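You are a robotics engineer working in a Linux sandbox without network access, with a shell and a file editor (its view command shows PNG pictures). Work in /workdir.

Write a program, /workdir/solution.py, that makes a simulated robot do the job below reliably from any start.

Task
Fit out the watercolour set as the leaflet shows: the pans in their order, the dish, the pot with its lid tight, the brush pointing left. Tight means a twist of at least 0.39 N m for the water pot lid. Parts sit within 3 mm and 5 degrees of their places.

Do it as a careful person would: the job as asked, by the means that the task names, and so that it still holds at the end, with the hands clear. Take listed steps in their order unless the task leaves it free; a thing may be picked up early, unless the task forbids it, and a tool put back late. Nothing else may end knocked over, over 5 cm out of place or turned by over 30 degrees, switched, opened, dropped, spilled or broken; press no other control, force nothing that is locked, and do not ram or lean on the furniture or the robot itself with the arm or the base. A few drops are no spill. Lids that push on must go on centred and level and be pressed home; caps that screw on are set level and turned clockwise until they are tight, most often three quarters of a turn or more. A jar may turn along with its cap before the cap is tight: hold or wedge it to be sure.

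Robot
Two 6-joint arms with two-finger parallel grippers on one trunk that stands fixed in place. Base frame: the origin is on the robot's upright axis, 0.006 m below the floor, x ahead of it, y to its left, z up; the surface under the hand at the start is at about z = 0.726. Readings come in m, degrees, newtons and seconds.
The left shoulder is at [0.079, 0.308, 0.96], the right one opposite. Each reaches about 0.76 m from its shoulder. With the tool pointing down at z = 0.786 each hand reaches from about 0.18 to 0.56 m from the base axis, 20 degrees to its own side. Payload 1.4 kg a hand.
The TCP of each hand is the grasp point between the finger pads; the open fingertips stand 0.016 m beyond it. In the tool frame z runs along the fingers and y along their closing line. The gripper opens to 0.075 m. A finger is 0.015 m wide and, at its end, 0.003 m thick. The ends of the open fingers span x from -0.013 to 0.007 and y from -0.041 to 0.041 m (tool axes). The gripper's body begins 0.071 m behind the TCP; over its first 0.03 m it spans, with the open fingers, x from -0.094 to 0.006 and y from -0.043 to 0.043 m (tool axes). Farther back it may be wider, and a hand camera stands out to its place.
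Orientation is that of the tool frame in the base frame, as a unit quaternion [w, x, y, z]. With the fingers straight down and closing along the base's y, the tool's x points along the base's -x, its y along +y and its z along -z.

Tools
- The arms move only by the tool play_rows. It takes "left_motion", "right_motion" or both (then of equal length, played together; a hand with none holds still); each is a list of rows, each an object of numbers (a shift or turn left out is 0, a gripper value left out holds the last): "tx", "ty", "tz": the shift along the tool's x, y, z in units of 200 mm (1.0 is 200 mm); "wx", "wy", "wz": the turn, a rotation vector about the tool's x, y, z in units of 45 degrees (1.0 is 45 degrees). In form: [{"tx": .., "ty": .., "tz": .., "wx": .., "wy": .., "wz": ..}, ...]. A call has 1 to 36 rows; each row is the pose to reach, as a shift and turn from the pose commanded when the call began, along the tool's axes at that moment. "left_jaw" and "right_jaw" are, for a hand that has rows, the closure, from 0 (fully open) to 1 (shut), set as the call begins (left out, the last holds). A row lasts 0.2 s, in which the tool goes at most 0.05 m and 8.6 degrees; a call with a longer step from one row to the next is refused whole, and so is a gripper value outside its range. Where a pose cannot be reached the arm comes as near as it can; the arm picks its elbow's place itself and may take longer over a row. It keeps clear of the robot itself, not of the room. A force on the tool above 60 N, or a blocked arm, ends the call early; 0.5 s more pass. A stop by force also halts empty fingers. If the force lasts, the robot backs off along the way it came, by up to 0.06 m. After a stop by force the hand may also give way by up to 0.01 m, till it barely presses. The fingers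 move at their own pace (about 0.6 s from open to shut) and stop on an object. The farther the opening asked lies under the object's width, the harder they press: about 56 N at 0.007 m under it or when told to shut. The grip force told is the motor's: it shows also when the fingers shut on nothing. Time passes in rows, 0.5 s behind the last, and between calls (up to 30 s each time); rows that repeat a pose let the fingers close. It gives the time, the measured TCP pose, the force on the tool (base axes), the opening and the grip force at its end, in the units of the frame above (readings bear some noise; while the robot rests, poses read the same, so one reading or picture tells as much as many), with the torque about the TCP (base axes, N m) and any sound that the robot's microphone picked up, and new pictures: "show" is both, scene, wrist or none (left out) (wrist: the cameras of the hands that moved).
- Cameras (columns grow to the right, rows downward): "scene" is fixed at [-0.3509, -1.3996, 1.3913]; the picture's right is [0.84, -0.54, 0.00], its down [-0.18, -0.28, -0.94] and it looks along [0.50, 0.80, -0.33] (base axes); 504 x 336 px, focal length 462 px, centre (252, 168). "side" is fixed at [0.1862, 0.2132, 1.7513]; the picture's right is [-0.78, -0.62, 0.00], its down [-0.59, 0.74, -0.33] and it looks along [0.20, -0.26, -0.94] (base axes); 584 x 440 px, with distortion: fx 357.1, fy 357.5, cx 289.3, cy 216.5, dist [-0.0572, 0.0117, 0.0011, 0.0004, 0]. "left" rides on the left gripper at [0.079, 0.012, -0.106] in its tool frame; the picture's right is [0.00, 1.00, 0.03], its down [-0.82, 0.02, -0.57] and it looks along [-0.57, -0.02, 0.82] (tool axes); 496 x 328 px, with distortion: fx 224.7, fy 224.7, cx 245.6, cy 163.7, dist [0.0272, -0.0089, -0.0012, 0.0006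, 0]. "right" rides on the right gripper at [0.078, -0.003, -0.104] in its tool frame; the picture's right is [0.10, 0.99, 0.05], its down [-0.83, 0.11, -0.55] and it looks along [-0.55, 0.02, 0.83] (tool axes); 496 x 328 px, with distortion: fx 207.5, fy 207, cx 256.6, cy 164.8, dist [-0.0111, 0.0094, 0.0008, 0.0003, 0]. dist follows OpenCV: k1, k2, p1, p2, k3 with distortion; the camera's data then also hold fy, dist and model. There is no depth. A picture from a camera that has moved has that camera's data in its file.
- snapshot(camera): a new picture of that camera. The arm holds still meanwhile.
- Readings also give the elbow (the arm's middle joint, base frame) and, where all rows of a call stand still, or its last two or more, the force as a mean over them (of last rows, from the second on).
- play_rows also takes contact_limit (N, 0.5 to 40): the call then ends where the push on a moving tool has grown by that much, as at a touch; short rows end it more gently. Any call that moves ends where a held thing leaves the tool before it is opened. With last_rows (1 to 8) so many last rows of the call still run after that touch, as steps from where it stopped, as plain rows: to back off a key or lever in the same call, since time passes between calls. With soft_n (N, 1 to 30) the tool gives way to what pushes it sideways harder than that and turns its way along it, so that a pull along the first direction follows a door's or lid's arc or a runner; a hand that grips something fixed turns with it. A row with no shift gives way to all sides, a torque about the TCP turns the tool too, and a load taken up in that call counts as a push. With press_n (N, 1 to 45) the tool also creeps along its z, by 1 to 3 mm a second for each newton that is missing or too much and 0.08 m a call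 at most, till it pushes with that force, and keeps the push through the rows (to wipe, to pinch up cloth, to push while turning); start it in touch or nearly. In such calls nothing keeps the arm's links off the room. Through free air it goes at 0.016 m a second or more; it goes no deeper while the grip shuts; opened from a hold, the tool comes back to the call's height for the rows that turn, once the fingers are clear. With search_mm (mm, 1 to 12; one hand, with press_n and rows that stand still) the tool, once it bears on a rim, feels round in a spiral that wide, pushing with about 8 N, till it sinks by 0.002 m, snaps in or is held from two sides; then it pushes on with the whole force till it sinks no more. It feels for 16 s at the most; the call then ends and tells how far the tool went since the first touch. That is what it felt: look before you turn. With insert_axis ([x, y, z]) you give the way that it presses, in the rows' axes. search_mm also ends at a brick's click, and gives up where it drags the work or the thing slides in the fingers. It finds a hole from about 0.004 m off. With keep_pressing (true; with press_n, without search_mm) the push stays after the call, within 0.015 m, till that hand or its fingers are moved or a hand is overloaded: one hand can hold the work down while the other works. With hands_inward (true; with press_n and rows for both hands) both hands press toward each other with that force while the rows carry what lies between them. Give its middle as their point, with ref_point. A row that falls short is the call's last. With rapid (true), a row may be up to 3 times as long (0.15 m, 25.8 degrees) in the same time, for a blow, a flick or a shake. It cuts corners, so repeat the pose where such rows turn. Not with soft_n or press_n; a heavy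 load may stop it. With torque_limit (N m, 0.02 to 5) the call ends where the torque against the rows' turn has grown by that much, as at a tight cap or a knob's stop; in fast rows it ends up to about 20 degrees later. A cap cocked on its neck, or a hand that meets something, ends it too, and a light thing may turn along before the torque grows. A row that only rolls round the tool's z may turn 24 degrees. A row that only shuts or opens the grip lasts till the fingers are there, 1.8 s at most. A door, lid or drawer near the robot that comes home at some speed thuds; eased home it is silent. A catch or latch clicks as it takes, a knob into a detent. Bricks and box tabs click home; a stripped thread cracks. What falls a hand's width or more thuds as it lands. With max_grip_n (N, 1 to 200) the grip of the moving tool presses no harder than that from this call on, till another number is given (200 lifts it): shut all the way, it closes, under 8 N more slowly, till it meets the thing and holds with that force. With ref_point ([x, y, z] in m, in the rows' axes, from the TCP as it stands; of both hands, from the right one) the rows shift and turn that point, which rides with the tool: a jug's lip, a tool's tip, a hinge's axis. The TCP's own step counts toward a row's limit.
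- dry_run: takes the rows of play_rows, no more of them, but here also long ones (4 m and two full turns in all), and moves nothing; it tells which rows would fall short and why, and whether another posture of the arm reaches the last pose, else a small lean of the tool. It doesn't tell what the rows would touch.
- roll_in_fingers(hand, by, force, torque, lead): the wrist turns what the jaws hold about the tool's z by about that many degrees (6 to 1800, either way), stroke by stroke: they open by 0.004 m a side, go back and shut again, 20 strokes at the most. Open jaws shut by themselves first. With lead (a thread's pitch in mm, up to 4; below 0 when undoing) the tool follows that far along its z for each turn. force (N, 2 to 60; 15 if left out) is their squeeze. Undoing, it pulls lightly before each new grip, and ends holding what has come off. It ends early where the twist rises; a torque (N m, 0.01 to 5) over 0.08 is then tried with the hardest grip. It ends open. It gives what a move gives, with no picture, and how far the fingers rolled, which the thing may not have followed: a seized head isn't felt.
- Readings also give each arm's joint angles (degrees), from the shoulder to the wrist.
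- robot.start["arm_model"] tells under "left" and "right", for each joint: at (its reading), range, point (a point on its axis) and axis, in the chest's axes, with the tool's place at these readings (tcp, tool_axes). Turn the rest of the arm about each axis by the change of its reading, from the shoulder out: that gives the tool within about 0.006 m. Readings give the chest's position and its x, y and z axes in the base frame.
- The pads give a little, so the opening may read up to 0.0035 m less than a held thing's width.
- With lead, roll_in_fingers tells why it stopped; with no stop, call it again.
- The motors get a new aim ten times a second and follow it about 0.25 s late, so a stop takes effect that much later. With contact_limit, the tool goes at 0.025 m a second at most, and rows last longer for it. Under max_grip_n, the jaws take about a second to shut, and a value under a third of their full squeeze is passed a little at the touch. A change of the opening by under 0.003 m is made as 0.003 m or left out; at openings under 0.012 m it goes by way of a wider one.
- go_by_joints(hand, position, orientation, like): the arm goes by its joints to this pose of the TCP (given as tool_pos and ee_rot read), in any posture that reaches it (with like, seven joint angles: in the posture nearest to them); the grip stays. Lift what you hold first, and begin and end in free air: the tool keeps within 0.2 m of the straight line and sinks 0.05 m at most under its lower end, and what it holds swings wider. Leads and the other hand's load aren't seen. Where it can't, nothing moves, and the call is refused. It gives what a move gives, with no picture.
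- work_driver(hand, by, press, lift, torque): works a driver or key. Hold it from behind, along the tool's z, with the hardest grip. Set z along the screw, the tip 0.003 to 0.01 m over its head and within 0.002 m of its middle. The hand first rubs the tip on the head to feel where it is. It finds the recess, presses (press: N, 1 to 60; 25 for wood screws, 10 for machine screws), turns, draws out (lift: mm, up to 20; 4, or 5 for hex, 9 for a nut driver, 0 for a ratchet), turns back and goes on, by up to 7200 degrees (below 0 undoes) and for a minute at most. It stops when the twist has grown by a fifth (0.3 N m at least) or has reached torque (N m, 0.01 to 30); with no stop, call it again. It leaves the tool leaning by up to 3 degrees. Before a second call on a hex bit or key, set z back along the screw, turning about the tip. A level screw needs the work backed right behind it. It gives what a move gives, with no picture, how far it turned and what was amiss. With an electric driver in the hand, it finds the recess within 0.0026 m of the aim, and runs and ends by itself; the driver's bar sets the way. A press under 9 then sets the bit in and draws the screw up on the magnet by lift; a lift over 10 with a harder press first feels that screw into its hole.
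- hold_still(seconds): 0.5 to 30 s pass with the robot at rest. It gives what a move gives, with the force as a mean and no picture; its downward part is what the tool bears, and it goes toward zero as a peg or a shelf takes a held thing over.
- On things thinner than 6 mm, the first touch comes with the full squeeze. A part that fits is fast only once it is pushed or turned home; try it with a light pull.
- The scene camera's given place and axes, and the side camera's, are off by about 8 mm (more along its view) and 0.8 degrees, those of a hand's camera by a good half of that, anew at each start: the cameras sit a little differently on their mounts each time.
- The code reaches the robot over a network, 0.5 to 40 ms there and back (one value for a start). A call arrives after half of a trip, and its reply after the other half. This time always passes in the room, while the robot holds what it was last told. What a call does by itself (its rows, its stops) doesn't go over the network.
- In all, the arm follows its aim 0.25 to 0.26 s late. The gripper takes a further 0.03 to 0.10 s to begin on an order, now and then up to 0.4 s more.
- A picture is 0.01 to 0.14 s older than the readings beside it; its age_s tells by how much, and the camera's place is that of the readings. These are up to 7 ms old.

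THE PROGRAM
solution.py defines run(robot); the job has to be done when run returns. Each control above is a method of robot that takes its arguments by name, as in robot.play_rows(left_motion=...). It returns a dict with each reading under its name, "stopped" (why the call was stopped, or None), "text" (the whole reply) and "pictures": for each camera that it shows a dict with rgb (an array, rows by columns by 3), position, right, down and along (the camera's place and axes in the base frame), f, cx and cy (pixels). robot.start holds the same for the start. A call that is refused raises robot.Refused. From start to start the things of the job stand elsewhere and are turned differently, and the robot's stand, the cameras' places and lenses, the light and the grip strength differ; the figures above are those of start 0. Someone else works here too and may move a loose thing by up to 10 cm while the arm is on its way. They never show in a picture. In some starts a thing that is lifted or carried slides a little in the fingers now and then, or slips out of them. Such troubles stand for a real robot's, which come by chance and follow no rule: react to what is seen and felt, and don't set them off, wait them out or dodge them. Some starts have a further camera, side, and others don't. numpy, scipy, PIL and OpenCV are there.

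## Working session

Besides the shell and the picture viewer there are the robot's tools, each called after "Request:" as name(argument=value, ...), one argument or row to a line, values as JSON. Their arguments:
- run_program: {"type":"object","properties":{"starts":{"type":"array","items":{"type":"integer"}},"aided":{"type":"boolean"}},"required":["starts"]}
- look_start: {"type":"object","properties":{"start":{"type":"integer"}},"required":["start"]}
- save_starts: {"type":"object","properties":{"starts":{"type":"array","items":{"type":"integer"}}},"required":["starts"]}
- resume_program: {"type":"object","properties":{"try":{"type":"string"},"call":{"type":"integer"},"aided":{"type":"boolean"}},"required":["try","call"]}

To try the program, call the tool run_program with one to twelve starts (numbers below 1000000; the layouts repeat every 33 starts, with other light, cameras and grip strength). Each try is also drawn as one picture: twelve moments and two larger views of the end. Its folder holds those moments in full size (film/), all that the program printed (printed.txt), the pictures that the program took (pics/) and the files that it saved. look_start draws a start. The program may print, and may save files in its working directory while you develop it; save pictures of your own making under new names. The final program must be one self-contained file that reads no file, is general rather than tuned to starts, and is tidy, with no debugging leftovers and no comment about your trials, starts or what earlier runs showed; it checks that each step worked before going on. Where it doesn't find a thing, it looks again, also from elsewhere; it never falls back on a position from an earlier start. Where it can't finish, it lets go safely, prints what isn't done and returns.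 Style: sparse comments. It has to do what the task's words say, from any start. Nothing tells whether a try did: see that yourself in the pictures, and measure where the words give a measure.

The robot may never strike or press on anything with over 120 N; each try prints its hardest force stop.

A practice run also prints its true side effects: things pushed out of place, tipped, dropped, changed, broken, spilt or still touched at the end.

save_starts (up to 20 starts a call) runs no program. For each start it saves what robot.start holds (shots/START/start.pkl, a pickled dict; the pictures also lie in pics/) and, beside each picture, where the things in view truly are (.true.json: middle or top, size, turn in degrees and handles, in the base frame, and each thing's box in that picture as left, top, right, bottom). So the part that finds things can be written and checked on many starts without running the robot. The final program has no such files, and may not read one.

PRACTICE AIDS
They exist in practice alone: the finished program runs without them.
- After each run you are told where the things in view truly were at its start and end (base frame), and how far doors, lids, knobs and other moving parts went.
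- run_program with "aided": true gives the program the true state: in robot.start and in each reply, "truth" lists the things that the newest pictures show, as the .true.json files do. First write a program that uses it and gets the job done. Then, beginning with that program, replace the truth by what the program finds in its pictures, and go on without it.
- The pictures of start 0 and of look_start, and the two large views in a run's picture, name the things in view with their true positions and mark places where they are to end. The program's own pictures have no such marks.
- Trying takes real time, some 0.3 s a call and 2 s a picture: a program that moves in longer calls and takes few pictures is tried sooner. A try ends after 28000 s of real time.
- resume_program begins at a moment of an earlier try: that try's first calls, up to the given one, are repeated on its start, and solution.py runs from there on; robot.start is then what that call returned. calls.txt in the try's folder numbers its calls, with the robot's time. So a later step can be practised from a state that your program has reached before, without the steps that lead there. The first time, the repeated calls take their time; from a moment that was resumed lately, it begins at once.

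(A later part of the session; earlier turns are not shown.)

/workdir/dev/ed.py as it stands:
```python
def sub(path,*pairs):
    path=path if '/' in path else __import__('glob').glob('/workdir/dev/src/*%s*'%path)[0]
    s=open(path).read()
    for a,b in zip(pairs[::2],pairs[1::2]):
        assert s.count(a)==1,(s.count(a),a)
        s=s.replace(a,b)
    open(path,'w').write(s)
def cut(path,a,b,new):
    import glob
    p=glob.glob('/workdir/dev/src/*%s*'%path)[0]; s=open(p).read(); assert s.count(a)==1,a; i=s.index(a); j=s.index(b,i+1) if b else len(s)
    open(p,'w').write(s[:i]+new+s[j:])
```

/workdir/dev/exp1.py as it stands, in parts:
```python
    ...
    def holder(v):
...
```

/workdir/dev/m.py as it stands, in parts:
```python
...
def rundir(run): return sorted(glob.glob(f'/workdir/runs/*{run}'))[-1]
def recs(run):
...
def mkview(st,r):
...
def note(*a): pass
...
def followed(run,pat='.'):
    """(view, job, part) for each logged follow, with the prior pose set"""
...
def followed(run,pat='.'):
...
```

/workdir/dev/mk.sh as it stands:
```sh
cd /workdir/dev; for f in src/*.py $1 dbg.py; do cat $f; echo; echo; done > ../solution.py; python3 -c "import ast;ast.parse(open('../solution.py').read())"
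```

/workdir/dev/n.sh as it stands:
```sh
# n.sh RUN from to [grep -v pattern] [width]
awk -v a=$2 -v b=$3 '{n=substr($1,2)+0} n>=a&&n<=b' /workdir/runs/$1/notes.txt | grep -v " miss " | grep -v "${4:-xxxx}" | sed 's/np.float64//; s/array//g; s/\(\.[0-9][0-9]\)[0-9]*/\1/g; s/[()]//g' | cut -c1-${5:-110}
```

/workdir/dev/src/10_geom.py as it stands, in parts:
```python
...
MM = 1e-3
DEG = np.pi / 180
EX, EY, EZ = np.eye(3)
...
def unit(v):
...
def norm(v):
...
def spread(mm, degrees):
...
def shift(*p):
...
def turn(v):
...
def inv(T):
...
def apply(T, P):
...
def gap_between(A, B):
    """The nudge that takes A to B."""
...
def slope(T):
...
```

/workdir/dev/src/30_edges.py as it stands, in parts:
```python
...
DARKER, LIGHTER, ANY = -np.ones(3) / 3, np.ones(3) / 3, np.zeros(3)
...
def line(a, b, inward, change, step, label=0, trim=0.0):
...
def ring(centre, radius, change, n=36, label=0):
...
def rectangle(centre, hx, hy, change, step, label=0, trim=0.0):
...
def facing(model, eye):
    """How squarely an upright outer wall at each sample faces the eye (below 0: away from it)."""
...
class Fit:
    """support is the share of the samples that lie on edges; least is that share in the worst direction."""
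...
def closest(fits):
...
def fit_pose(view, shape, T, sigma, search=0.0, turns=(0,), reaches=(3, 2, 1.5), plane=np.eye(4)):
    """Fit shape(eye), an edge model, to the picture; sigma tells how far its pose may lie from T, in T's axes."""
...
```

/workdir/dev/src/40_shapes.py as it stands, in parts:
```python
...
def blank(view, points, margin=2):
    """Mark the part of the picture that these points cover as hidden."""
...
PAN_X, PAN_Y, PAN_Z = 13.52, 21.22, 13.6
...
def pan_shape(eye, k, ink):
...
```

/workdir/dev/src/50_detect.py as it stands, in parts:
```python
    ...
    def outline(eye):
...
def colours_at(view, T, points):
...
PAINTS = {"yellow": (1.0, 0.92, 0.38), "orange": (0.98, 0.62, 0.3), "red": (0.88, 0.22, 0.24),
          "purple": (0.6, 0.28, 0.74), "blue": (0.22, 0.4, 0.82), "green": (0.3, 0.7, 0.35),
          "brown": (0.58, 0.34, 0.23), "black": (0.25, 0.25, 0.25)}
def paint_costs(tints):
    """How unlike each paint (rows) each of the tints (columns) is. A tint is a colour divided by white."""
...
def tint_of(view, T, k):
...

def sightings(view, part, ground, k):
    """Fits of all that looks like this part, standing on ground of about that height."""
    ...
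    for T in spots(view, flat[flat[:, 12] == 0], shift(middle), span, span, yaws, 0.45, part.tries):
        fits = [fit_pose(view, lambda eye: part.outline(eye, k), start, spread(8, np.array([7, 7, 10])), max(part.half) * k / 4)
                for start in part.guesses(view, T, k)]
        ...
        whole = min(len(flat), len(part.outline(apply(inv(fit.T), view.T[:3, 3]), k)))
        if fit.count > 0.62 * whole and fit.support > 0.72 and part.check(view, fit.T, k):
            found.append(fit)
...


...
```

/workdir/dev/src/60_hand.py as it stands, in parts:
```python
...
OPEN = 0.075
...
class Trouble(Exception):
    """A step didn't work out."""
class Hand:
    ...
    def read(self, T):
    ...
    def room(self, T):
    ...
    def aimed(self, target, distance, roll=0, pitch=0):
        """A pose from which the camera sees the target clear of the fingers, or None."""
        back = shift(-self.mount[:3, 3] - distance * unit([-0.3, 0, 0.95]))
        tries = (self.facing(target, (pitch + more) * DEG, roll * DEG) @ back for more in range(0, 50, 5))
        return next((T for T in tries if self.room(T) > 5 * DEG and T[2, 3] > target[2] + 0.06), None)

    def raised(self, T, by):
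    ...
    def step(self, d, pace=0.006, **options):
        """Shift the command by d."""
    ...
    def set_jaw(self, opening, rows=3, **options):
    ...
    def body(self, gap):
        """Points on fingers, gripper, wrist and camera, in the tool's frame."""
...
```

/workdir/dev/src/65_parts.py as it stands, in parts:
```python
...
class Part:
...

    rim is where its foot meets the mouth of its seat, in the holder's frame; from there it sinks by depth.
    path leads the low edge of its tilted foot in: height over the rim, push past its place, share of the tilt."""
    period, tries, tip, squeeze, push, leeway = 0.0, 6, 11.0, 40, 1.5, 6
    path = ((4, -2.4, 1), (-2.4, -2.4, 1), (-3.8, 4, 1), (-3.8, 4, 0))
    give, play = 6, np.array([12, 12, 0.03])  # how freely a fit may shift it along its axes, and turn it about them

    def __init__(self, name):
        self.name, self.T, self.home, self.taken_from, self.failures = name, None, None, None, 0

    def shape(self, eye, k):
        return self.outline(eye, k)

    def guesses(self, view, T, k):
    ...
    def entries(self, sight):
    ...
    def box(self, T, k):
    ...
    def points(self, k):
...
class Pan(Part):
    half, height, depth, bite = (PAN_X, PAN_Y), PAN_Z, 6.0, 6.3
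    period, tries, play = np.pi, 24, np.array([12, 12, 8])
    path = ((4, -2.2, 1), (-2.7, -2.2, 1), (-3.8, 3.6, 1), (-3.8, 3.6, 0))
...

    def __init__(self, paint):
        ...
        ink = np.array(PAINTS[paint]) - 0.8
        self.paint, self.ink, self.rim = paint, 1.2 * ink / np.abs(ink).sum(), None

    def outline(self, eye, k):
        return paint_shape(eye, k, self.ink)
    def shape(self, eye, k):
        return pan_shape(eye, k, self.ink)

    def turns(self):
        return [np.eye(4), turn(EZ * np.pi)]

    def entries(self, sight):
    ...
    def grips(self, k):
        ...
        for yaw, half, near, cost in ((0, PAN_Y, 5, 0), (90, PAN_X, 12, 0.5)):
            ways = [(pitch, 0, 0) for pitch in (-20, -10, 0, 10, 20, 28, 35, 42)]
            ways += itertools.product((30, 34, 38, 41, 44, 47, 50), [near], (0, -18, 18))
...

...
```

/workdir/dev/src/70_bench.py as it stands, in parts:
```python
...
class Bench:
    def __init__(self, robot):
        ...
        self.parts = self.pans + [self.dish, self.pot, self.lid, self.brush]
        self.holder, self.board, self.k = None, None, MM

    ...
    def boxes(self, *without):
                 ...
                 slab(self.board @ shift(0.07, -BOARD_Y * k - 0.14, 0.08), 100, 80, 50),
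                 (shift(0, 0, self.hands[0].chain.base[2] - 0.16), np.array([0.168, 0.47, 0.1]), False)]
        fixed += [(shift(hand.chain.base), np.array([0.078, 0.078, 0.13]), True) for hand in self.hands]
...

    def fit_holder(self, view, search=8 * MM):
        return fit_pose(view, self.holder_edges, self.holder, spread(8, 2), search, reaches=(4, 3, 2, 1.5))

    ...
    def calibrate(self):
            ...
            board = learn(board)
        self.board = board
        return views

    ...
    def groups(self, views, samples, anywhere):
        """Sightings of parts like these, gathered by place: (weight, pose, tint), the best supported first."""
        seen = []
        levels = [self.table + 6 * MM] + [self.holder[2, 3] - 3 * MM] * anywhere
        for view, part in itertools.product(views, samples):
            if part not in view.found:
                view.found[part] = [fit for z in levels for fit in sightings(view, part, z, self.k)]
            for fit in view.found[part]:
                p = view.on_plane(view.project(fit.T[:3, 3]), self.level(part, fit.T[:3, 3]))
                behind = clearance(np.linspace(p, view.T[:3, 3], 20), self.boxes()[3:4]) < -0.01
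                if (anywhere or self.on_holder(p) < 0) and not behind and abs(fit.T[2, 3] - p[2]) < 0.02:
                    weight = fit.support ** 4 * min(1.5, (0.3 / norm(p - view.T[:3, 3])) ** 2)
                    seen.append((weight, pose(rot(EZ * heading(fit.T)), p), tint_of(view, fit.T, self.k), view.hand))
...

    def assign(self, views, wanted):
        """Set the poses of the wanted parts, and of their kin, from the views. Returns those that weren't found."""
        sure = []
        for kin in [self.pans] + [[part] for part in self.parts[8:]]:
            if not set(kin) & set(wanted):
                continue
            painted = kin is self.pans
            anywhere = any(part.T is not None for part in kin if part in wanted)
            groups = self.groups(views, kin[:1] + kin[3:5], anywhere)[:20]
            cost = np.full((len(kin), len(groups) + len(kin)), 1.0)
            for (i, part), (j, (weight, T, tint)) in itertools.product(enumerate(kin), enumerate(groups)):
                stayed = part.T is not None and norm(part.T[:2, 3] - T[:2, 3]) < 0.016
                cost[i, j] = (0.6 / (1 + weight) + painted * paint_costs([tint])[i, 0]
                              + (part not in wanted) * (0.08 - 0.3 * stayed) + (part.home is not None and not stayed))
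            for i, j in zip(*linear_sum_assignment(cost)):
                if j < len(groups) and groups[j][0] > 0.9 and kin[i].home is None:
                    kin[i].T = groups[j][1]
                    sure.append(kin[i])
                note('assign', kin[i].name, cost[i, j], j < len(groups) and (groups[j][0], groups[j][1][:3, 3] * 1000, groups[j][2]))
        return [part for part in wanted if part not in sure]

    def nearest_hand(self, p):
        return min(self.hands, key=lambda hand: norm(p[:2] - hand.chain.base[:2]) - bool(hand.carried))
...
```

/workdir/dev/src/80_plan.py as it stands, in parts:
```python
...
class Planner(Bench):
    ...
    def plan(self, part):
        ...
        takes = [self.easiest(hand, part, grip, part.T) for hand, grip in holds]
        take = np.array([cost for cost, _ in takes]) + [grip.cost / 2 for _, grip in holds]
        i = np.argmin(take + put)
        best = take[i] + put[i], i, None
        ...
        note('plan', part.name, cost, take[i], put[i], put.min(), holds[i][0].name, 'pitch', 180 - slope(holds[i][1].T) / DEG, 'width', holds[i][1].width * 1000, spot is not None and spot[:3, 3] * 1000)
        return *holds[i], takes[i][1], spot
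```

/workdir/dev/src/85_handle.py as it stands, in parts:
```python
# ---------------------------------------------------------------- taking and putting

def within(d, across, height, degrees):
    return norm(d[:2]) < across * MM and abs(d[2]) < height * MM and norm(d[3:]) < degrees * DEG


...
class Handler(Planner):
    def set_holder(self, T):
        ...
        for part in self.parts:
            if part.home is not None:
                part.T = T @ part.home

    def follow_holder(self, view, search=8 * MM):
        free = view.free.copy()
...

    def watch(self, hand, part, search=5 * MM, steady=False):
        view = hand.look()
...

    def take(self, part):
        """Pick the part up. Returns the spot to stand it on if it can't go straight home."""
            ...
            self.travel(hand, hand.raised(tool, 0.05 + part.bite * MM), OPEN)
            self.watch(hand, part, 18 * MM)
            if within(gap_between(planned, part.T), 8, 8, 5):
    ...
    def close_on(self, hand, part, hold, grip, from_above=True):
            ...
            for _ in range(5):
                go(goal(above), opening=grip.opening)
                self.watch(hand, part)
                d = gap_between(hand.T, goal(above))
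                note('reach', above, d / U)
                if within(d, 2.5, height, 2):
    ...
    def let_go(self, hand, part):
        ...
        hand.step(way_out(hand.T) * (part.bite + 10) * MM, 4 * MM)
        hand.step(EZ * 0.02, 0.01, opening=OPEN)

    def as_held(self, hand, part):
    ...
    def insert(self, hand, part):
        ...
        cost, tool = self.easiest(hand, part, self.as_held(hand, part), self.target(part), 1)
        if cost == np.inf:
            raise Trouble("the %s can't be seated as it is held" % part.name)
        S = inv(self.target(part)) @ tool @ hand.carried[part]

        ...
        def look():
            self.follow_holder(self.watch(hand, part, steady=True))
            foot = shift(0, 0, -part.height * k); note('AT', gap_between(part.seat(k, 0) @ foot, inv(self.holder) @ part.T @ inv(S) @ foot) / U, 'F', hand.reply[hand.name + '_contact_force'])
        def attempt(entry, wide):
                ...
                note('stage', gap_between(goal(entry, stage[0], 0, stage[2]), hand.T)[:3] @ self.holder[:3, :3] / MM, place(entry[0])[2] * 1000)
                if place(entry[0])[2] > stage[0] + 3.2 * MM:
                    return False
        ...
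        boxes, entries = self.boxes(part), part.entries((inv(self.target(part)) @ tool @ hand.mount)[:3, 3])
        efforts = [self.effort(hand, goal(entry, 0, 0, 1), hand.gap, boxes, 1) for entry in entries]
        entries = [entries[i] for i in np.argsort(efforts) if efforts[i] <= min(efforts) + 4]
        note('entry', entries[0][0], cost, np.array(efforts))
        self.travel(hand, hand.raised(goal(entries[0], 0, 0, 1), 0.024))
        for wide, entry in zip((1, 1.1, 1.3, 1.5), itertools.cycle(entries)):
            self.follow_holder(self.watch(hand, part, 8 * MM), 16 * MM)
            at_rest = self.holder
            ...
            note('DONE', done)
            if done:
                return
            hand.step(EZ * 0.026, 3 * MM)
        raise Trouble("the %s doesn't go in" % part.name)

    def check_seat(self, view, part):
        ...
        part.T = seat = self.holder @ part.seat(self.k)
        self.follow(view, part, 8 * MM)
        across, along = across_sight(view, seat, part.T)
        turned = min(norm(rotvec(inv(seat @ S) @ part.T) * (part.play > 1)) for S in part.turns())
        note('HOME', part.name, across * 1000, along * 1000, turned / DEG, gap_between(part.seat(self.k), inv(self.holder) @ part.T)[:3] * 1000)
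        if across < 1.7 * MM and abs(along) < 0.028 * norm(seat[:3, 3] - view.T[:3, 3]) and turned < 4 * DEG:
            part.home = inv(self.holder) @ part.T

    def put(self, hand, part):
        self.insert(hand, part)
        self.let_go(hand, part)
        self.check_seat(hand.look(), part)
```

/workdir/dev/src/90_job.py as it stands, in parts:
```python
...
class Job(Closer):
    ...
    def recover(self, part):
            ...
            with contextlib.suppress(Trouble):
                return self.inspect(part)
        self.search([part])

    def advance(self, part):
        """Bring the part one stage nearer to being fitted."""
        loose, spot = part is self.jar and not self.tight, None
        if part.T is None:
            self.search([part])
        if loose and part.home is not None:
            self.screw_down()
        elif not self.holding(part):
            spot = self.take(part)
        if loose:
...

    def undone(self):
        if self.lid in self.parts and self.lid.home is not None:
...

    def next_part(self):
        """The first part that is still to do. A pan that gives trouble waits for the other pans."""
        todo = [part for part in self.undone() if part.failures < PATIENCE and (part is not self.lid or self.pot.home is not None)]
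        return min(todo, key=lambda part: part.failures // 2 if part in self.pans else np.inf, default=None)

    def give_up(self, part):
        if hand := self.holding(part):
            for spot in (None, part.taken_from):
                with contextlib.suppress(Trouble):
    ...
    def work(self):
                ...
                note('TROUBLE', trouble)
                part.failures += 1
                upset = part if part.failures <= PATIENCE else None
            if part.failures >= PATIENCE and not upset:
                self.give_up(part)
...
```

```bash
cd /workdir/dev; python3 - <<'E'
from ed import *
# --- sightings and search
sub('50_','''        if fit.count > 0.62 * whole and fit.support > 0.72 and part.check(view, fit.T, k):''','''        if fit.count > 0.62 * whole and fit.support > 0.72 and fit.least > part.plain and part.check(view, fit.T, k):''',
'''def sightings(view, part, ground, k):''','''def sightings(view, part, ground, k, possible):''',
'''        fits = [fit_pose(view, lambda eye: part.outline(eye, k), start,''','''        if not possible(view, T[:3, 3]):
            continue
        fits = [fit_pose(view, lambda eye: part.outline(eye, k), start,''')
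sub('65_','''    period, tries, tip, squeeze, push, leeway = 0.0, 6, 11.0, 40, 1.5, 6
''','''    period, tries, plain, tip, squeeze, push, leeway = 0.0, 6, 0.55, 11.0, 40, 1.5, 6
''','''    period, tries, play = np.pi, 24, np.array([12, 12, 8])''','''    period, tries, plain, play = np.pi, 24, 0.75, np.array([12, 12, 8])''',
'''        self.name, self.T, self.home, self.taken_from, self.failures = name, None, None, None, 0

    def shape(self, eye, k):
        return self.outline(eye, k)
''','''        self.name, self.T, self.home, self.taken_from = name, None, None, None
        self.failures, self.last_hold, self.failed_holds = 0, None, []

    def shape(self, eye, k):
        return self.outline(eye, k)

    def shapes(self):
        return [self.shape]
''','''        return pan_shape(eye, k, self.ink)
''','''        return pan_shape(eye, k, self.ink)

    def shapes(self):
        return [self.shape, functools.partial(backlit_pan_shape, ink=self.ink)]
''','for pitch in (-20, -10, 0, 10, 20, 28, 35, 42)]','for pitch in (-30, -20, -10, 0, 10, 20, 28, 35, 42)]')
sub('70_','np.array([0.168, 0.47, 0.1])','np.array([0.158, 0.47, 0.1])',
'''        seen = []
        levels =''','''        def possible(view, p):
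            return ((anywhere or self.on_holder(p) < 0.01) and norm(p[:2] - self.board[:2, 3]) < 0.62
                    and clearance(np.linspace(p, view.T[:3, 3], 20), leaflet) > -0.01)

        seen, leaflet = [], self.boxes()[3:4]
        levels =''','sightings(view, part, z, self.k)]','sightings(view, part, z, self.k, possible)]',
'''                behind = clearance(np.linspace(p, view.T[:3, 3], 20), self.boxes()[3:4]) < -0.01
                if (anywhere or self.on_holder(p) < 0) and not behind and abs(fit.T[2, 3] - p[2]) < 0.02:
                    weight = fit.support ** 4 *''','''                if possible(view, p) and abs(fit.T[2, 3] - p[2]) < 0.02:
                    weight = (fit.support * fit.least) ** 2 *''')
cut('70_','    def assign(','    def nearest_hand','''    def assign(self, views, wanted):
        """Set the poses of the wanted parts from the views. Returns those that weren't found."""
        found = []
        for kin in [self.pans] + [[part] for part in self.parts[8:]]:
            if not set(kin) & set(wanted):
                continue
            anywhere = any(part.T is not None for part in kin if part in wanted)
            groups = [g for g in self.groups(views, kin[:1] + kin[3:5], anywhere) if g[0] > 0.8]
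            cost = np.full((len(kin), len(groups) + len(kin)), 0.8)
            for (i, part), (j, (weight, T, tint)) in itertools.product(enumerate(kin), enumerate(groups)):
                cost[i, j] = 0.6 / (1 + weight) + (kin is self.pans) * paint_costs([tint])[i, 0]
                if part not in wanted and part.T is not None:
                    stayed = norm(part.T[:2, 3] - T[:2, 3]) < 0.018
                    cost[i, j] += -1 if stayed else 0.08 + (part.home is not None)
            for i, j in zip(*linear_sum_assignment(cost)):
                if j < len(groups) and kin[i] in wanted:
                    kin[i].T = groups[j][1]
                    found.append(kin[i])
                    note('assign', kin[i].name, cost[i, j], (groups[j][0], groups[j][1][:3, 3] * 1000, groups[j][2]))
        return [part for part in wanted if part not in found]

''')
sub('60_','''        tries = (self.facing(target, (pitch + more) * DEG, roll * DEG) @ back for more in range(0, 50, 5))
        return next((T for T in tries if self.room(T) > 5 * DEG and T[2, 3] > target[2] + 0.06), None)
''','''        for more in (*range(0, 50, 5), *range(-5, -50, -5)):
            T = self.facing(target, (pitch + more) * DEG, roll * DEG) @ back
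            eye = (T @ self.mount)[:2, 3]
            clear = eye[0] > 0.16 and norm(eye - self.chain.base[:2]) > 0.13 and T[2, 3] > target[2] + 0.06
            if clear and self.room(T) > 5 * DEG:
                return T
        return None
''')
# --- following
cut('85_','    def follow_holder','    def watch','''    def follow_holder(self, view):
        free = view.free.copy()
        for part in self.parts:
            if part.T is not None and part.home is None and self.on_holder(part.T[:3, 3]) > -0.02:
                blank(view, apply(part.T, part.points(self.k)))
        fit = closest(self.fit_holder(view, reach) for reach in (0, 8 * MM))
        if fit.support < 0.8:
            fit = closest([fit, self.fit_holder(view, 18 * MM, np.arange(-6, 7, 2) * DEG)])
        view.free = free
        note('holder', fit.support, fit.least, fit.count, gap_between(self.holder, fit.T) / U)
        if fit.support < 0.55 or fit.count < 30:
            raise Trouble("the holder isn't where it was")
        self.set_holder(fit.T)

    def tilted(self, view, part, shape, fit):
        """The best fit with the tilt set free. A held part can only turn about the closing line."""
        fits = [fit_pose(view, shape, fit.T, spread(part.give, part.play), reaches=(5, 4, 3, 2, 1.5))]
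        if fit.support < 0.78:
            tilts = np.vstack([ring((0, 0, 0), a, ANY, n)[:, :3] for a, n in ((15, 6), (30, 10))]) * (part.play > 1)
            if self.holding(part):
                tilts = np.outer((-30, -20, -10, 10, 20, 30), view.tool[:3, 1] @ part.T[:3, :3])
            fits += [fit_pose(view, shape, part.T @ turn(tilt * DEG), spread(part.give, part.play / 2), 0.01, plane=view.T)
                     for tilt in tilts]
        return closest([fit] + [f for f in fits if f.support > 0.7 and f.least > 0.5
                                and unit(apply(inv(f.T), view.T[:3, 3]))[2] > 0.15])

    def match(self, view, part, edges_of, search):
        def shape(eye):
            model = edges_of(eye, self.k)
            P = apply(part.T, model[:, :3])
            return model[(self.on_holder(P) < 0) | (apply(inv(self.holder), P)[:, 2] > 2.5 * MM)]

        held = self.holding(part)
        turns = np.array([0, -3, 3, -6, 6]) * DEG if part.period and search > 5 * MM else (0,)
        fit = closest(fit_pose(view, shape, part.T, spread(part.give, part.play * EZ + 0.03), reach, turns,
                               plane=view.T if held else np.eye(4)) for reach in (0, search))
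        loose = fit if part is self.brush and not held else self.tilted(view, part, shape, fit)
        note(part.name, fit.support, fit.least, fit.count, gap_between(part.T, fit.T) / U, 'loose', loose.closeness - fit.closeness, slope(inv(fit.T) @ loose.T) / DEG)
        return loose if slope(inv(fit.T) @ loose.T) > 3 * DEG and loose.closeness > fit.closeness + 0.16 else fit

    def follow(self, view, part, search, trust=1.0):
        """Bring the part's pose up to date. A change along the line of sight counts only as far as it is trusted."""
        fit = Fit(part.T)
        for shape in part.shapes():
            if fit.support < 0.75:
                fit = max(fit, self.match(view, part, shape, search), key=lambda f: f.support + f.least + 0.1 * (f is fit))
        if fit.support < 0.55 or fit.count < 20 or fit.least < 0.35 and part is not self.brush:
            note('UNSEEN', part.name)
            raise Trouble("the %s isn't where it was" % part.name)
        across, along = across_sight(view, part.T, fit.T)
        if slope(inv(fit.T) @ part.T) > 2.5 * DEG:
            part.T = fit.T
        elif trust or across > 0.7 * MM:
            most = across + trust * abs(along)
            part.T = shift(unit(part.T[:3, 3] - view.T[:3, 3]) * (np.clip(along, -most, most) - along)) @ fit.T

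''')
cut('85_','    def watch','    def take','''    def watch(self, hand, part, search=5 * MM, trust=0.3):
        """Look at the part. A held one that can't be made out counts as unmoved while the fingers feel it."""
        view = hand.look()
        if part not in hand.carried:
            self.follow(view, part, search, trust)
        elif hand.gap < 6 * MM:
            raise Trouble("the %s slipped out" % part.name)
        else:
            part.T = view.tool @ hand.carried[part]
            with contextlib.suppress(Trouble):
                self.follow(view, part, search, trust)
            hand.carried[part] = inv(view.tool) @ part.T
        return view

''')
sub('85_','self.watch(hand, part, 18 * MM)','self.watch(hand, part, 18 * MM, 1.0)',
'self.watch(hand, part, steady=True)','self.watch(hand, part, trust=0)',
'self.follow_holder(self.watch(hand, part, 8 * MM), 16 * MM)','self.follow_holder(self.watch(hand, part, 8 * MM))',
'''        hand.step(EZ * 0.02, 0.01, opening=OPEN)
''','''        hand.step(EZ * 0.025, 0.01)
        boxes = self.boxes(part)
        hand.set_jaw(next((gap for gap in (OPEN, 0.055) if clearance(apply(hand.T, hand.body(gap)), boxes) > 4 * MM), hand.gap))
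''')
sub('70_','''    def fit_holder(self, view, search=8 * MM):
        return fit_pose(view, self.holder_edges, self.holder, spread(8, 2), search, reaches=(4, 3, 2, 1.5))''','''    def fit_holder(self, view, search=8 * MM, turns=(0,)):
        return fit_pose(view, self.holder_edges, self.holder, spread(8, 2), search, turns, reaches=(4, 3, 2, 1.5))''')
E
grep -n "steady\|follow_holder(.*MM" src/*.py; cat src/88_lid.py
```

```text
src/85_handle.py:217:            self.follow_holder(self.watch(hand, part, 8 * MM))
src/88_lid.py:54:        self.follow_holder(view, 16 * MM)
# ---------------------------------------------------------------- screwing the lid on

RUN_DOWN = 560 * DEG
TWIST, LEAST_TWIST = 0.9, 0.6  # N m as read, which includes the wrist's friction
STROKE = 50 * DEG
STAND_BY = 0.07


class Closer(Handler):
    def spin(self, hand, T, angle):
        """Turn the hand about the z axis of frame T."""
        start, n = hand.true(hand.command), int(np.ceil(abs(angle) / (7 * DEG) + 1e-6))
        axis = shift(start[:3, 3] - hand.T[:3, 3]) @ T
        rows = [hand.chain.nearest(hand.read(axis @ turn(EZ * angle * (i + 1) / n) @ inv(axis) @ start)) for i in range(n)]
        hand.play(rows + rows[-1:])

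    def best_stroke(self):
        """Hand, grip, first tool pose and angle of a long clockwise stroke on the lid, from whose end it can be lifted."""
        boxes, best, step = self.boxes(self.jar), (np.inf,), 15 * DEG
        for hand, grip in itertools.product(self.hands, self.jar.grips(self.k)):
            tools = [self.jar.T @ turn(-EZ * step * i) @ grip.T for i in range(24)] * 2
            cost = [self.effort(hand, tool, grip.opening, boxes, 0.5) for tool in tools[:24]] * 2
            for first, n in itertools.product(range(24), range(2, 11)):
                total = max(cost[first:first + n + 1]) + 10 / n + (np.pi - slope(grip.T)) / (15 * DEG)
                if total < best[0]:
                    total += self.effort(hand, shift(0, 0, 0.025) @ tools[first + n], grip.opening, boxes, 0) / 2
                    best = min(best, (total, hand, grip, tools[first], n * step), key=lambda b: b[0])
        if best[0] == np.inf:
            raise Trouble("no way to turn the lid")
        note('stroke', best[0], best[1].name, 180 - slope(best[2].T) / DEG, best[4] / DEG)
        return best[1:]

    def screw_down(self):
        """Run the lid down on the seated pot, which turns along once the lid is snug, and lift both by the lid."""
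        jar = self.jar
        hand, grip, tool, stroke = self.best_stroke()
        hold = inv(jar.T) @ tool
        self.park(self.other(hand))
        self.travel(hand, hand.raised(tool, 0.04), OPEN)
        self.watch(hand, jar, 18 * MM)
        for i in range(min(int(np.ceil(RUN_DOWN / stroke)), 6)):
            if i:
                hand.carried.clear()
                hand.set_jaw(grip.opening + 6 * MM)
                self.spin(hand, jar.T, stroke)
                self.watch(hand, jar, 8 * MM)
            self.close_on(hand, jar, hold, grip, not i)
            hand.step(-EZ * 3.5 * MM, MM)
            self.spin(hand, hand.T @ hand.carried[jar], -stroke)
            st('stroke', hand)
        hand.step(EZ * 0.02, 2 * MM)
        hand.step(EZ * 0.018, 4 * MM)
        view = self.watch(hand, jar, 8 * MM)
        self.follow_holder(view, 16 * MM)
        left = fit_pose(view, lambda eye: pot_shape(eye, self.k), self.holder @ self.pot.seat(self.k), spread(3, 1), 4 * MM)
        note('left behind', left.support)
        if left.support > 0.7:
            self.parts[9:10], self.pot.T, self.lid.T, self.lid.home = [self.pot, self.lid], left.T, jar.T, None
            hand.carried[self.lid] = hand.carried.pop(jar)
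            raise Trouble("the lid hasn't caught the thread")

    def clasp(self, T, back=0.0):
        """The helping hand at the foot of the closed pot. It comes along T's x and from below, clear of the other hand."""
        return T @ pose(rot(-EY * 113 * DEG) @ DOWN, -44 * self.k * EZ) @ shift(0, 0, -7 * MM - back)

    def meeting(self, hand):
        """A low pose for the closed pot at which both hands have room, and the pose of the hand that holds it there."""
        helper, grip, boxes = self.other(hand), inv(hand.carried[self.jar]), self.boxes(self.jar)
        best = (np.inf,)
        for z, x, y in itertools.product(np.arange(0.18, 0.3, 0.02), np.arange(0.28, 0.53, 0.05), np.arange(0.25, -0.2, -0.05)):
            p = np.array([x, y * hand.side, self.table + z])
            cost, T = 12 * z, pose(rot(EZ * helper.bearing(p)) @ rot(EY * 25 * DEG), p)
            for back in (STAND_BY, STAND_BY / 2, 0):
                low = shift(0, 0, -0.012) @ self.clasp(T, back)
                cost += self.effort(helper, low, OPEN, boxes, 0) if cost < best[0] else 0
            for away in np.array([0, -20, 20, -40, 40, -60, 60, -80, 80]) * DEG:
                total, middle = cost + away ** 2, T @ turn(EZ * (away - heading(grip)))
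                for a in (-STROKE / 2, STROKE / 2):
                    total += self.effort(hand, middle @ turn(EZ * a) @ grip, hand.gap, boxes, 0) if total < best[0] else 0
                best = min(best, (total, T, middle @ grip), key=lambda b: b[0])
        if best[0] == np.inf:
            raise Trouble("no room for both hands at the pot")
        note('meeting', best[0], best[1][:3, 3] * 1000, heading(inv(best[1]) @ best[2]) / DEG)
        return best[1:]

    def clasp_pot(self, helper, T):
        """Guide the helping hand round the pot by its own camera."""
        foot = shift(0, 0, -JAR_Z * self.k) @ turn(EX * np.pi)

        def seen(search):
            view = helper.look()
            fit = fit_pose(view, lambda eye: foot_shape(eye, self.k), T @ foot, spread(10, np.array([1.5, 1.5, 0.03])),
                           search, reaches=(5, 4, 3, 2, 1.5), plane=view.T)
            note('foot', fit.support, fit.count, gap_between(T @ foot, fit.T) / U)
            if fit.support < 0.5:
                raise Trouble("the helping hand doesn't see the pot")
            return fit.T @ inv(foot)

        T = seen(0.03)
        for back, close in ((0.03, 3), (0, 1.8)):
            for _ in range(4):
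                helper.move(self.clasp(T, back))
                T = seen(8 * MM)
                note('clasp', gap_between(helper.T, self.clasp(T, back)) / U)
                if within(gap_between(helper.T, self.clasp(T, back)), close, 2.5, 2):
                    break

    def twist(self, hand, helper):
        """One stroke, in small steps, with the pot held fast. Tells whether the lid came tight."""
        helper.set_jaw(0, 5, max_grip_n=200)
        st('clasped %.1f' % (helper.gap * 1000), hand)
        if abs(helper.gap - 2 * POT_R * self.k + 1.5 * MM) > 3.5 * MM:
            raise Trouble("the helping hand missed the pot")
        turned, twists = 0, [0]
        while turned < STROKE:
            step = (5 if twists[-1] < 0.3 else 2.5) * DEG
            self.spin(hand, hand.T @ hand.carried[self.jar], -step)
            st('twist', hand)
            turned += step
            twists.append(np.dot(hand.reply[hand.name + "_ft_torque"], (hand.reading @ hand.carried[self.jar])[:3, 2]))
            # Weak pads slip on a tight lid before the full twist is reached.
            if twists[-1] > TWIST or np.sum(np.array(twists) > LEAST_TWIST) > 12:
                return True
        return False

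    def tighten(self, hand):
        """One hand holds the pot from the side while the other turns the lid."""
        helper = self.other(hand)
        T, tool = self.meeting(hand)
        self.park(helper)
        self.travel(hand, tool)
        self.travel(helper, self.clasp(T, STAND_BY), OPEN)
        stand_by = helper.T
        try:
            self.clasp_pot(helper, T)
            for back in [STROKE / 2] + [STROKE] * 14:
                self.spin(hand, hand.T @ hand.carried[self.jar], back)
                self.tight = self.twist(hand, helper)
                if self.tight:
                    break
                helper.set_jaw(helper.gap + 0.016, 4)
        finally:
            helper.set_jaw(OPEN, 5)
            helper.step(gap_between(helper.T, stand_by)[:3])
            self.park(helper)
        self.watch(hand, self.jar, 8 * MM)
```

```bash
cd /workdir/dev; sed -i 's/self.follow_holder(view, 16 \* MM)/self.follow_holder(view)/; s/self.watch(hand, jar, 18 \* MM)/self.watch(hand, jar, 18 * MM, 1.0)/' src/88_lid.py; cat > tg.py <<'E'
from m import *
np.set_printoptions(precision=2)
for s in (0,1,2,3,4,5,6,11):
    run='022_start%d'%s; st,L=recs(run); txt=open(rundir(run)+'/notes.txt').read()
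    H={int(x) for x in re.findall(r'#(\d+) HOME',txt)}; rv=int(re.search(r'#(\d+) REVIEW',txt)[1])
    W={h:np.median([mkview(st,r).white for r in L[:12] if r['hand']==h]) for h in('left','right')}; tints={}; bad=[]; rims=[]; un=[]
    for v,b,p in followed(run):
        if v.i not in H: continue
        v.hand.white=W[v.hand.name]; T=v.oldT
        if not p.check(v,T,b.k): bad.append('%d%s'%(v.i,p.name[:3]))
        try: b.follow(v,p,8*MM)
        except Trouble: un.append(v.i)
        if 'pan' in p.name:
            tints.setdefault(p.paint,[]).append(tint_of(v,T,b.k)); rims.append(np.percentile(colours_at(v,T,rectangle((0,0,0),PAN_X-.5,PAN_Y-.5,ANY,3)*b.k).min(1),40)/v.hand.white)
    C=np.full((8,8),0.3)
    for j,n in enumerate(PAINTS):
        if n in tints: C[:,j]=paint_costs([min(tints[n],key=lambda t:paint_costs([t]).min())])[:,0]
    sw=min((C[i,j]+C[j,i]-C[i,i]-C[j,j],i,j) for i in range(8) for j in range(i) if C[i,i]!=.3 or C[j,j]!=.3)
    print(s,'rv',rv,np.diag(C),'swap %.2f %d %d'%sw,'rim',np.sort(rims)[:4],'nocheck',*bad,'unseen',*un)
E
python3 tg.py
```

```text
0 rv 265 [0.01 0.01 0.01 0.   0.   0.   0.01 0.02] swap 0.40 6 2 rim [0.64 0.67 0.69 0.7 ] nocheck unseen
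1 rv 204 [0.03 0.01 0.04 0.04 0.04 0.01 0.   0.03] swap 0.52 6 2 rim [0.69 0.71 0.72 0.73] nocheck unseen
2 rv 362 [0.02 0.03 0.03 0.02 0.04 0.3  0.01 0.3 ] swap 0.44 6 2 rim [0.71 0.71 0.74 0.75] nocheck 345clo unseen
3 rv 320 [0.23 0.02 0.02 0.03 0.01 0.01 0.   0.  ] swap 0.08 1 0 rim [0.2  0.22 0.23 0.23] nocheck 323ora 324ora 325ora 340ora 341ora 342ora 348ora 360ora 361ora 372ora 373ora 374ora 382ora 383ora 386ora 387ora 388ora unseen
4 rv 276 [0.03 0.03 0.05 0.04 0.01 0.01 0.02 0.01] swap 0.42 6 2 rim [0.64 0.67 0.68 0.68] nocheck unseen
5 rv 588 [0.02 0.3  0.01 0.05 0.04 0.03 0.03 0.04] swap 0.12 1 0 rim [0.53 0.55 0.55 0.55] nocheck unseen
6 rv 316 [0.03 0.01 0.01 0.08 0.08 0.1  0.01 0.03] swap 0.37 6 2 rim [0.39 0.76 0.81 0.81] nocheck 315bru 328bru unseen 315
11 rv 466 [0.3  0.3  0.05 0.01 0.3  0.03 0.03 0.3 ] swap 0.29 2 1 rim [0.53 0.55 0.61 0.61] nocheck 367lid unseen
```

```bash
cd /workdir/dev; python3 - <<'E'
from ed import *
sub('65_','''        self.paint, self.ink, self.rim = paint, 1.2 * ink / np.abs(ink).sum(), None
''','''        self.paint, self.ink, self.rim = paint, 1.2 * ink / np.abs(ink).sum(), None
        self.unlike = np.full(len(PAINTS), 0.15)  # how unlike each paint it looked in its plainest view
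''','''    path leads the low edge of its tilted foot in: height over the rim, push past its place, share of the tilt."""''',
'''    path leads the low edge of its tilted foot in: height over the rim, push past its place, share of the tilt."""''')
sub('80_','''        take = np.array([cost for cost, _ in takes]) + [grip.cost / 2 for _, grip in holds]
''','''        take = np.array([takes[i][0] + grip.cost / 2 + 0.4 * part.failed_holds.count(i) for i, (_, grip) in enumerate(holds)])
''','''        return *holds[i], takes[i][1], spot''','''        part.last_hold = i
        return *holds[i], takes[i][1], spot''')
sub('70_','''        self.holder, self.board, self.k = None, None, MM''','''        self.holder, self.holder_at_first, self.board, self.k = None, None, None, MM''',
'''        self.board = board
        return views''','''        self.board, self.holder_at_first = board, self.holder
        return views''')
sub('85_','''        if cost == np.inf:
            raise Trouble("the %s can't be seated as it is held" % part.name)
''','''        if cost == np.inf:
            return False
''','''                if place(entry[0])[2] > stage[0] + 3.2 * MM:''','''                if place(entry[0])[2] > min(stage[0] + 6.5 * MM, 2 * MM):''',
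'''        efforts = [self.effort(hand, goal(entry, 0, 0, 1), hand.gap, boxes, 1) for entry in entries]
''','''        back = (inv(self.holder) @ self.holder_at_first @ part.seat(k) - part.seat(k))[:3, 3]
        efforts = [self.effort(hand, goal(entry, 0, 0, 1), hand.gap, boxes, 1) - entry[0] @ back / 0.03 for entry in entries]
''','''        for wide, entry in zip((1, 1.1, 1.3, 1.5), itertools.cycle(entries)):''','''        for n, wide in enumerate(SWEEPS):
            entry = entries[(n + part.failures) % len(entries)]''','''            if done:
                return
            hand.step(EZ * 0.026, 3 * MM)
        raise Trouble("the %s doesn't go in" % part.name)
''','''            if done:
                return True
            hand.step(EZ * 0.026, 3 * MM)
        return False
''','''        self.insert(hand, part)
''','''        if not self.insert(hand, part):
            self.stand(hand, part)
            raise Trouble("the %s doesn't go in" % part.name)
''','''        self.follow(view, part, 8 * MM)
        across, along = across_sight(view, seat, part.T)
''','''        self.follow(view, part, 8 * MM)
        if part in self.pans:
            if not part.check(view, part.T, self.k):
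                raise Trouble("the %s isn't in its pocket" % part.name)
            part.unlike = min(part.unlike, paint_costs([tint_of(view, part.T, self.k)])[:, 0], key=min)
        across, along = across_sight(view, seat, part.T)
''','''# ---------------------------------------------------------------- taking and putting
''','''# ---------------------------------------------------------------- taking and putting

SWEEPS = (1, 1.15, 1.35)  # how widely each attempt slides a part into its seat

''')
cut('90_','    def advance','    def undone','''    def in_the_way(self, part):
        """Another part that lies on this one's seat."""
        middle = part.box(self.target(part), self.k)[0][:3, 3]
        points = np.vstack([middle, middle + 0.8 * (apply(self.target(part), part.points(self.k)) - middle)])
        loose = (other for other in self.parts if other is not part and other.home is None and other.T is not None)
        return next((other for other in loose if clearance(points, [other.box(other.T, self.k)]) < 0), None)

    def advance(self, part):
        """Bring the part one stage nearer to being fitted."""
        loose, spot = part is self.jar and not self.tight, None
        if part.T is None:
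            self.search([part])
        if loose and part.home is not None:
            self.screw_down()
        elif not self.holding(part):
            spot = self.take(part)
        if loose:
            self.tighten(self.holding(part))
        if spot is None and not self.in_the_way(part):
            self.put(self.holding(part), part)
        else:
            self.stand(self.holding(part), part, spot)

''')
cut('90_','    def next_part','    def give_up','''    def next_part(self):
        """What a hand holds, or else the first part that is still to do. A pan that gives trouble waits for the other pans."""
        todo = [part for part in self.undone() if part.failures < PATIENCE and (part is not self.lid or self.pot.home is not None)]
        first = min(todo, key=lambda part: part.failures // 3 if part in self.pans else np.inf, default=None)
        before = [part for part in todo if self.holding(part)] + [part for part in todo if part is self.in_the_way(first)]
        return next(iter(before), first)

''')
sub('90_','''                part.failures += 1
''','''                part.failures += 1
                part.failed_holds.append(part.last_hold)
''','''                if part.home is not None:
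                    break
''','''                if part.home is not None and (part not in self.pans or part.unlike[self.pans.index(part)] < 0.12):
                    break
''','''                    self.inspect(part)

    def withdraw''','''                    self.inspect(part)
        self.sort_colours()

    def sort_colours(self):
        """Pans that were taken for one another trade their places on the map, and are to be fitted anew."""
        cost, seen = np.array([pan.unlike for pan in self.pans]).T, [(pan.T, pan.unlike) for pan in self.pans]
        note('colours', np.diag(cost))
        for i, j in zip(*linear_sum_assignment(cost - 0.05 * np.eye(len(cost)))):
            if i != j:
                (self.pans[i].T, self.pans[i].unlike), self.pans[i].home, self.pans[i].failures = seen[j], None, 0

    def withdraw''')
E
cat > exp11.py <<'E'
PATHS = {'pan': [((4,-2.2,1), (-2.9,-2.2,1), (-4.2,3,1), (-5.5,5.5,.5), (-6.5,8.5,.45), (-6,6,0)),
                 ((4,-2.2,.6), (-4.5,-2.2,.6), (-5.5,4,.6), (-6.5,8,.5), (-6,6,0)),
                 ((4, -2.2, 1), (-2.7, -2.2, 1), (-3.8, 3.6, 1), (-3.8, 3.6, 0))],
         'dish': [((4,-2.4,1), (-2.6,-2.4,1), (-4.2,3.5,1), (-5.5,6,.4), (-6.3,9,.3), (-6,7,0)),
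                  ((4,-2.6,.6), (-4.5,-2.6,.6), (-5.5,4,.55), (-6.3,9,.3), (-6,7,0)),
                  ((4, -2.4, 1), (-2.4, -2.4, 1), (-3.8, 4, 1), (-3.8, 4, 0))]}
_put = Handler.put
def _put2(self, hand, part):
    global SWEEPS
    P = PATHS.get(part.name.split()[-1])
    if P:
        if not hasattr(part, 'tested') and part.name.split()[0] in ('yellow', 'red', 'blue', 'brown', 'dish'):
            part.tested = True; keep = SWEEPS, part.failures; SWEEPS = (1,)
            try:
                for j in (0, 1):
                    for v in (0, 1):
                        part.path, part.failures = P[v], j
                        note('VARIANT', v)
                        if self.insert(hand, part): hand.step(EZ * 0.026, 3 * MM)
            finally:
                SWEEPS, part.failures = keep
        v = (self.parts.index(part) // 2) % 2
        part.path = P[v]; note('VARIANT', v)
    else: note('VARIANT', 9)
    _put(self, hand, part)
Handler.put = _put2
E
sh mk.sh exp11.py; timeout 500 python3 rp.py 022_start9 2>&1 | sed 's/np.float64//; s/array//g; s/\(\.[0-9][0-9]\)[0-9]*/\1/g' | cut -c1-90 | tail -18; cat > tg.py <<'E'
from m import *
import time
for s in (11,6,3,4):
    un=[]; big=[]; t=time.time()
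    for v,b,p in followed('022_start%d'%s):
        if v.i>230: break
        T0=p.T
        try: b.follow(v,p,v.args[0][0])
        except Trouble: un.append('%d%s'%(v.i,'h'*v.held))
        if slope(inv(T0)@p.T)>3*DEG: big.append((v.i,int(slope(inv(T0)@p.T)/DEG)))
    print(s,un,big,time.time()-t)
E
python3 tg.py
```

```text
cal 11 638
0.00 [ 0.50 -0.07  0.75] [ 0.53 -0.03  0.73] -12.95
leaflet 14 [0 1 2 3 4 5 6 7]
leaf 14 638
assign yellow pan 0.16 ((3.02), ([613.77, 322.67, 743.20]), ([1.06, 0.88 , 0.34]))
assign orange pan 0.25 ((3.75), ([494.43, 350.73, 743.20]), ([1.08, 0.82, 0.57]))
assign red pan 0.04 ((13.33), ([592.39, 192.23, 752.00]), ([0.92, 0.24, 0.25]))
assign purple pan 0.08 ((16.77), ([383.37, 173.33, 743.20]), ([0.67, 0.32, 0.69 ]))
assign blue pan 0.08 ((12.34), ([567.67, 142.56, 752.00]), ([0.29 , 0.39, 0.66 ]))
assign green pan 0.16 ((6.68), ([658.3  , 213.84, 752.00]), ([0.32, 0.57, 0.25]))
assign brown pan 0.04 ((20.13), ([321.93, 228.76, 743.20]), ([0.67, 0.37, 0.24]))
assign black pan 0.21 ((9.84), ([643.62 , 136.64, 752.00]), ([0.25, 0.20, 0.16]))
assign dish 0.19 ((2.08), ([ 397.01 , -226.03,  755.76 ]), ([0.87, 0.83, 0.72]))
assign pot 0.16 ((2.74), ([ 383.72, -384.26,  777.79]), ([0.09, 0.24, 0.20]))
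assign lid 0.07 ((6.95), ([ 464.35, -295.59,  750.93]), ([0.27, 0.24, 0.23 ]))
assign brush 0.03 ((17.86), ([ 585.52, -280.78,  752.90]), ([0.82, 0.52, 0.42]))
[]
assign 66 649
11 ['162', '215', '220'] [] 25.931589603424072
6 ['86h'] [(214, 14)] 16.151057958602905
3 ['74', '77', '203', '221'] [(63, 4), (64, 4), (171, 4)] 15.492822408676147
4 ['65', '82'] [] 13.670088291168213
```

```bash
cd /workdir/dev; python3 - <<'E'
from ed import *
sub('85_','''                go(goal(above), opening=grip.opening)
                self.watch(hand, part)
''','''                go(goal(above), opening=grip.opening)
                with contextlib.suppress(Trouble):
                    self.watch(hand, part)
''','''        with contextlib.suppress(Trouble):
            self.watch(hand, part, 8 * MM)
        tool = spot''','''        self.watch(hand, part, 8 * MM)
        tool = spot''')
E
sh mk.sh exp11.py; sh n.sh 022_start11 157 158; sh n.sh 022_start11 210 220 "assign \(yel\|ora\|red\|pur\|blu\|gre\|bro\)\|1 False"; python3 sm.py 0 022_11:157,158,162,215,220 022_4:64,65
```

```text
#157 black pan 0.18 18 [ 0.69 -8.94 1.51 -0.01 0.01 5.84] loose 0.2 17.9
#157 TROUBLE the black pan isn't where it was
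#210 blue pan 0.48 61 [-0.63 -2.14 0.18 0. 0. 0.32] loose 0.00 1.92
#210 TROUBLE the blue pan isn't where it was
#214 assign black pan 0.59 0.39, [839.44, 592.79, 728.3 ], [0.12, 0.1 , 0.1 ]
#214 plan black pan 4.98 0.72 inf 2.51 left pitch 35 width 42.3 [ 295.96 -100.4 728.3 ]
#215 black pan 0.47 56 [-1.05 9.68 -2.61 -0. 0. 0.14] loose 0.02 21.1
#215 TROUBLE the black pan isn't where it was
#219 assign black pan 0.28 6.02, [666.44, 162.68, 732.53], [0.25, 0.31, 0.21]
#219 plan black pan 5.13 0.88 inf 2.51 left pitch 35 width 42.3 [ 295.96 -100.4 728.3 ]
#220 black pan 0.47 57 [-3.7 11.45 -0.88 0. 0. -1.13] loose 0.01 31.2
#220 TROUBLE the black pan isn't where it was
```

View /workdir/dev/a.png

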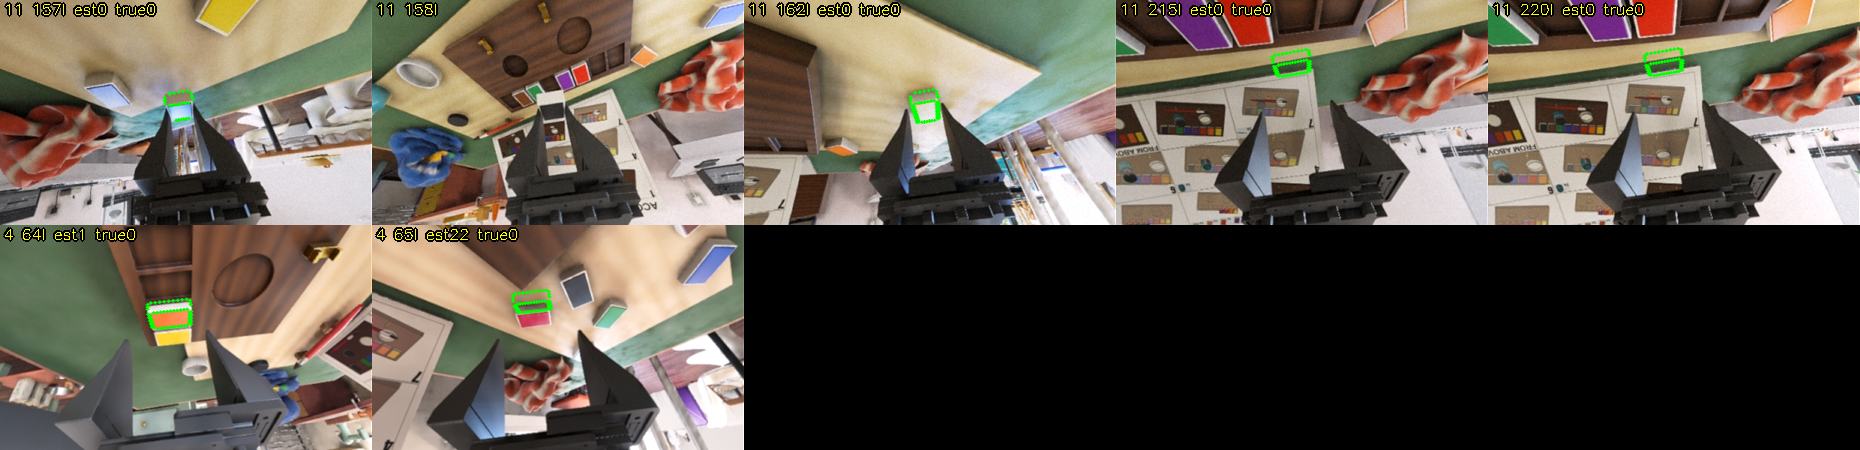

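```bash
cd /workdir/dev; python3 - <<'E'
from ed import *
sub('85_','''        fit = closest(fit_pose(view, shape, part.T, spread(part.give, part.play * EZ + 0.03), reach, turns,
                               plane=view.T if held else np.eye(4)) for reach in (0, search))
''','''        searches = [(0, view.T), (search, view.T)] + [(search, np.eye(4))] * (not held)
        fit = closest(fit_pose(view, shape, part.T, spread(part.give, part.play * EZ + 0.03), reach, turns, plane=plane)
                      for reach, plane in searches)
''')
E
sed -i 's/for s in (11,6,3,4)/for s in (4,)/' tg.py; python3 tg.py; sh mk.sh exp11.py; python3 - <<'E'
import sys; sys.argv=['x','0','0']
from tplan import *
import tplan
tplan.Planner=Job
b=truebench(5); b.holder_at_first=b.holder; print(b.next_part().name); b.pans[1].T=shift(-0.011,0,0)@b.pans[1].T; m.note=lambda *a: print(*a); b.plan(b.pans[1]); print(b.hands[0].aimed(b.pans[1].T[:3,3],0.24)[:3,2:]); b.pans[2].T=b.holder@b.pans[0].seat(b.k); print(b.next_part().name); b.sort_colours()
for p in b.parts: p.home=np.eye(4)
print(b.next_part().name); b.tight=True; print(b.next_part())
E
```

```text
4 ['82'] [] 14.336684465408325
yellow pan
plan orange pan 1.7861740049562909 0.8022222222222222 0.9839517827340687 0.03189205382226035 left pitch 30.0 width 41.18251851851851 False
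[[-0.304  0.227]
 [-0.156  0.371]
 [-0.94   0.847]]
red pan
colours [0.15 0.15 0.15 0.15 0.15 0.15 0.15 0.15]
closed pot
None
```

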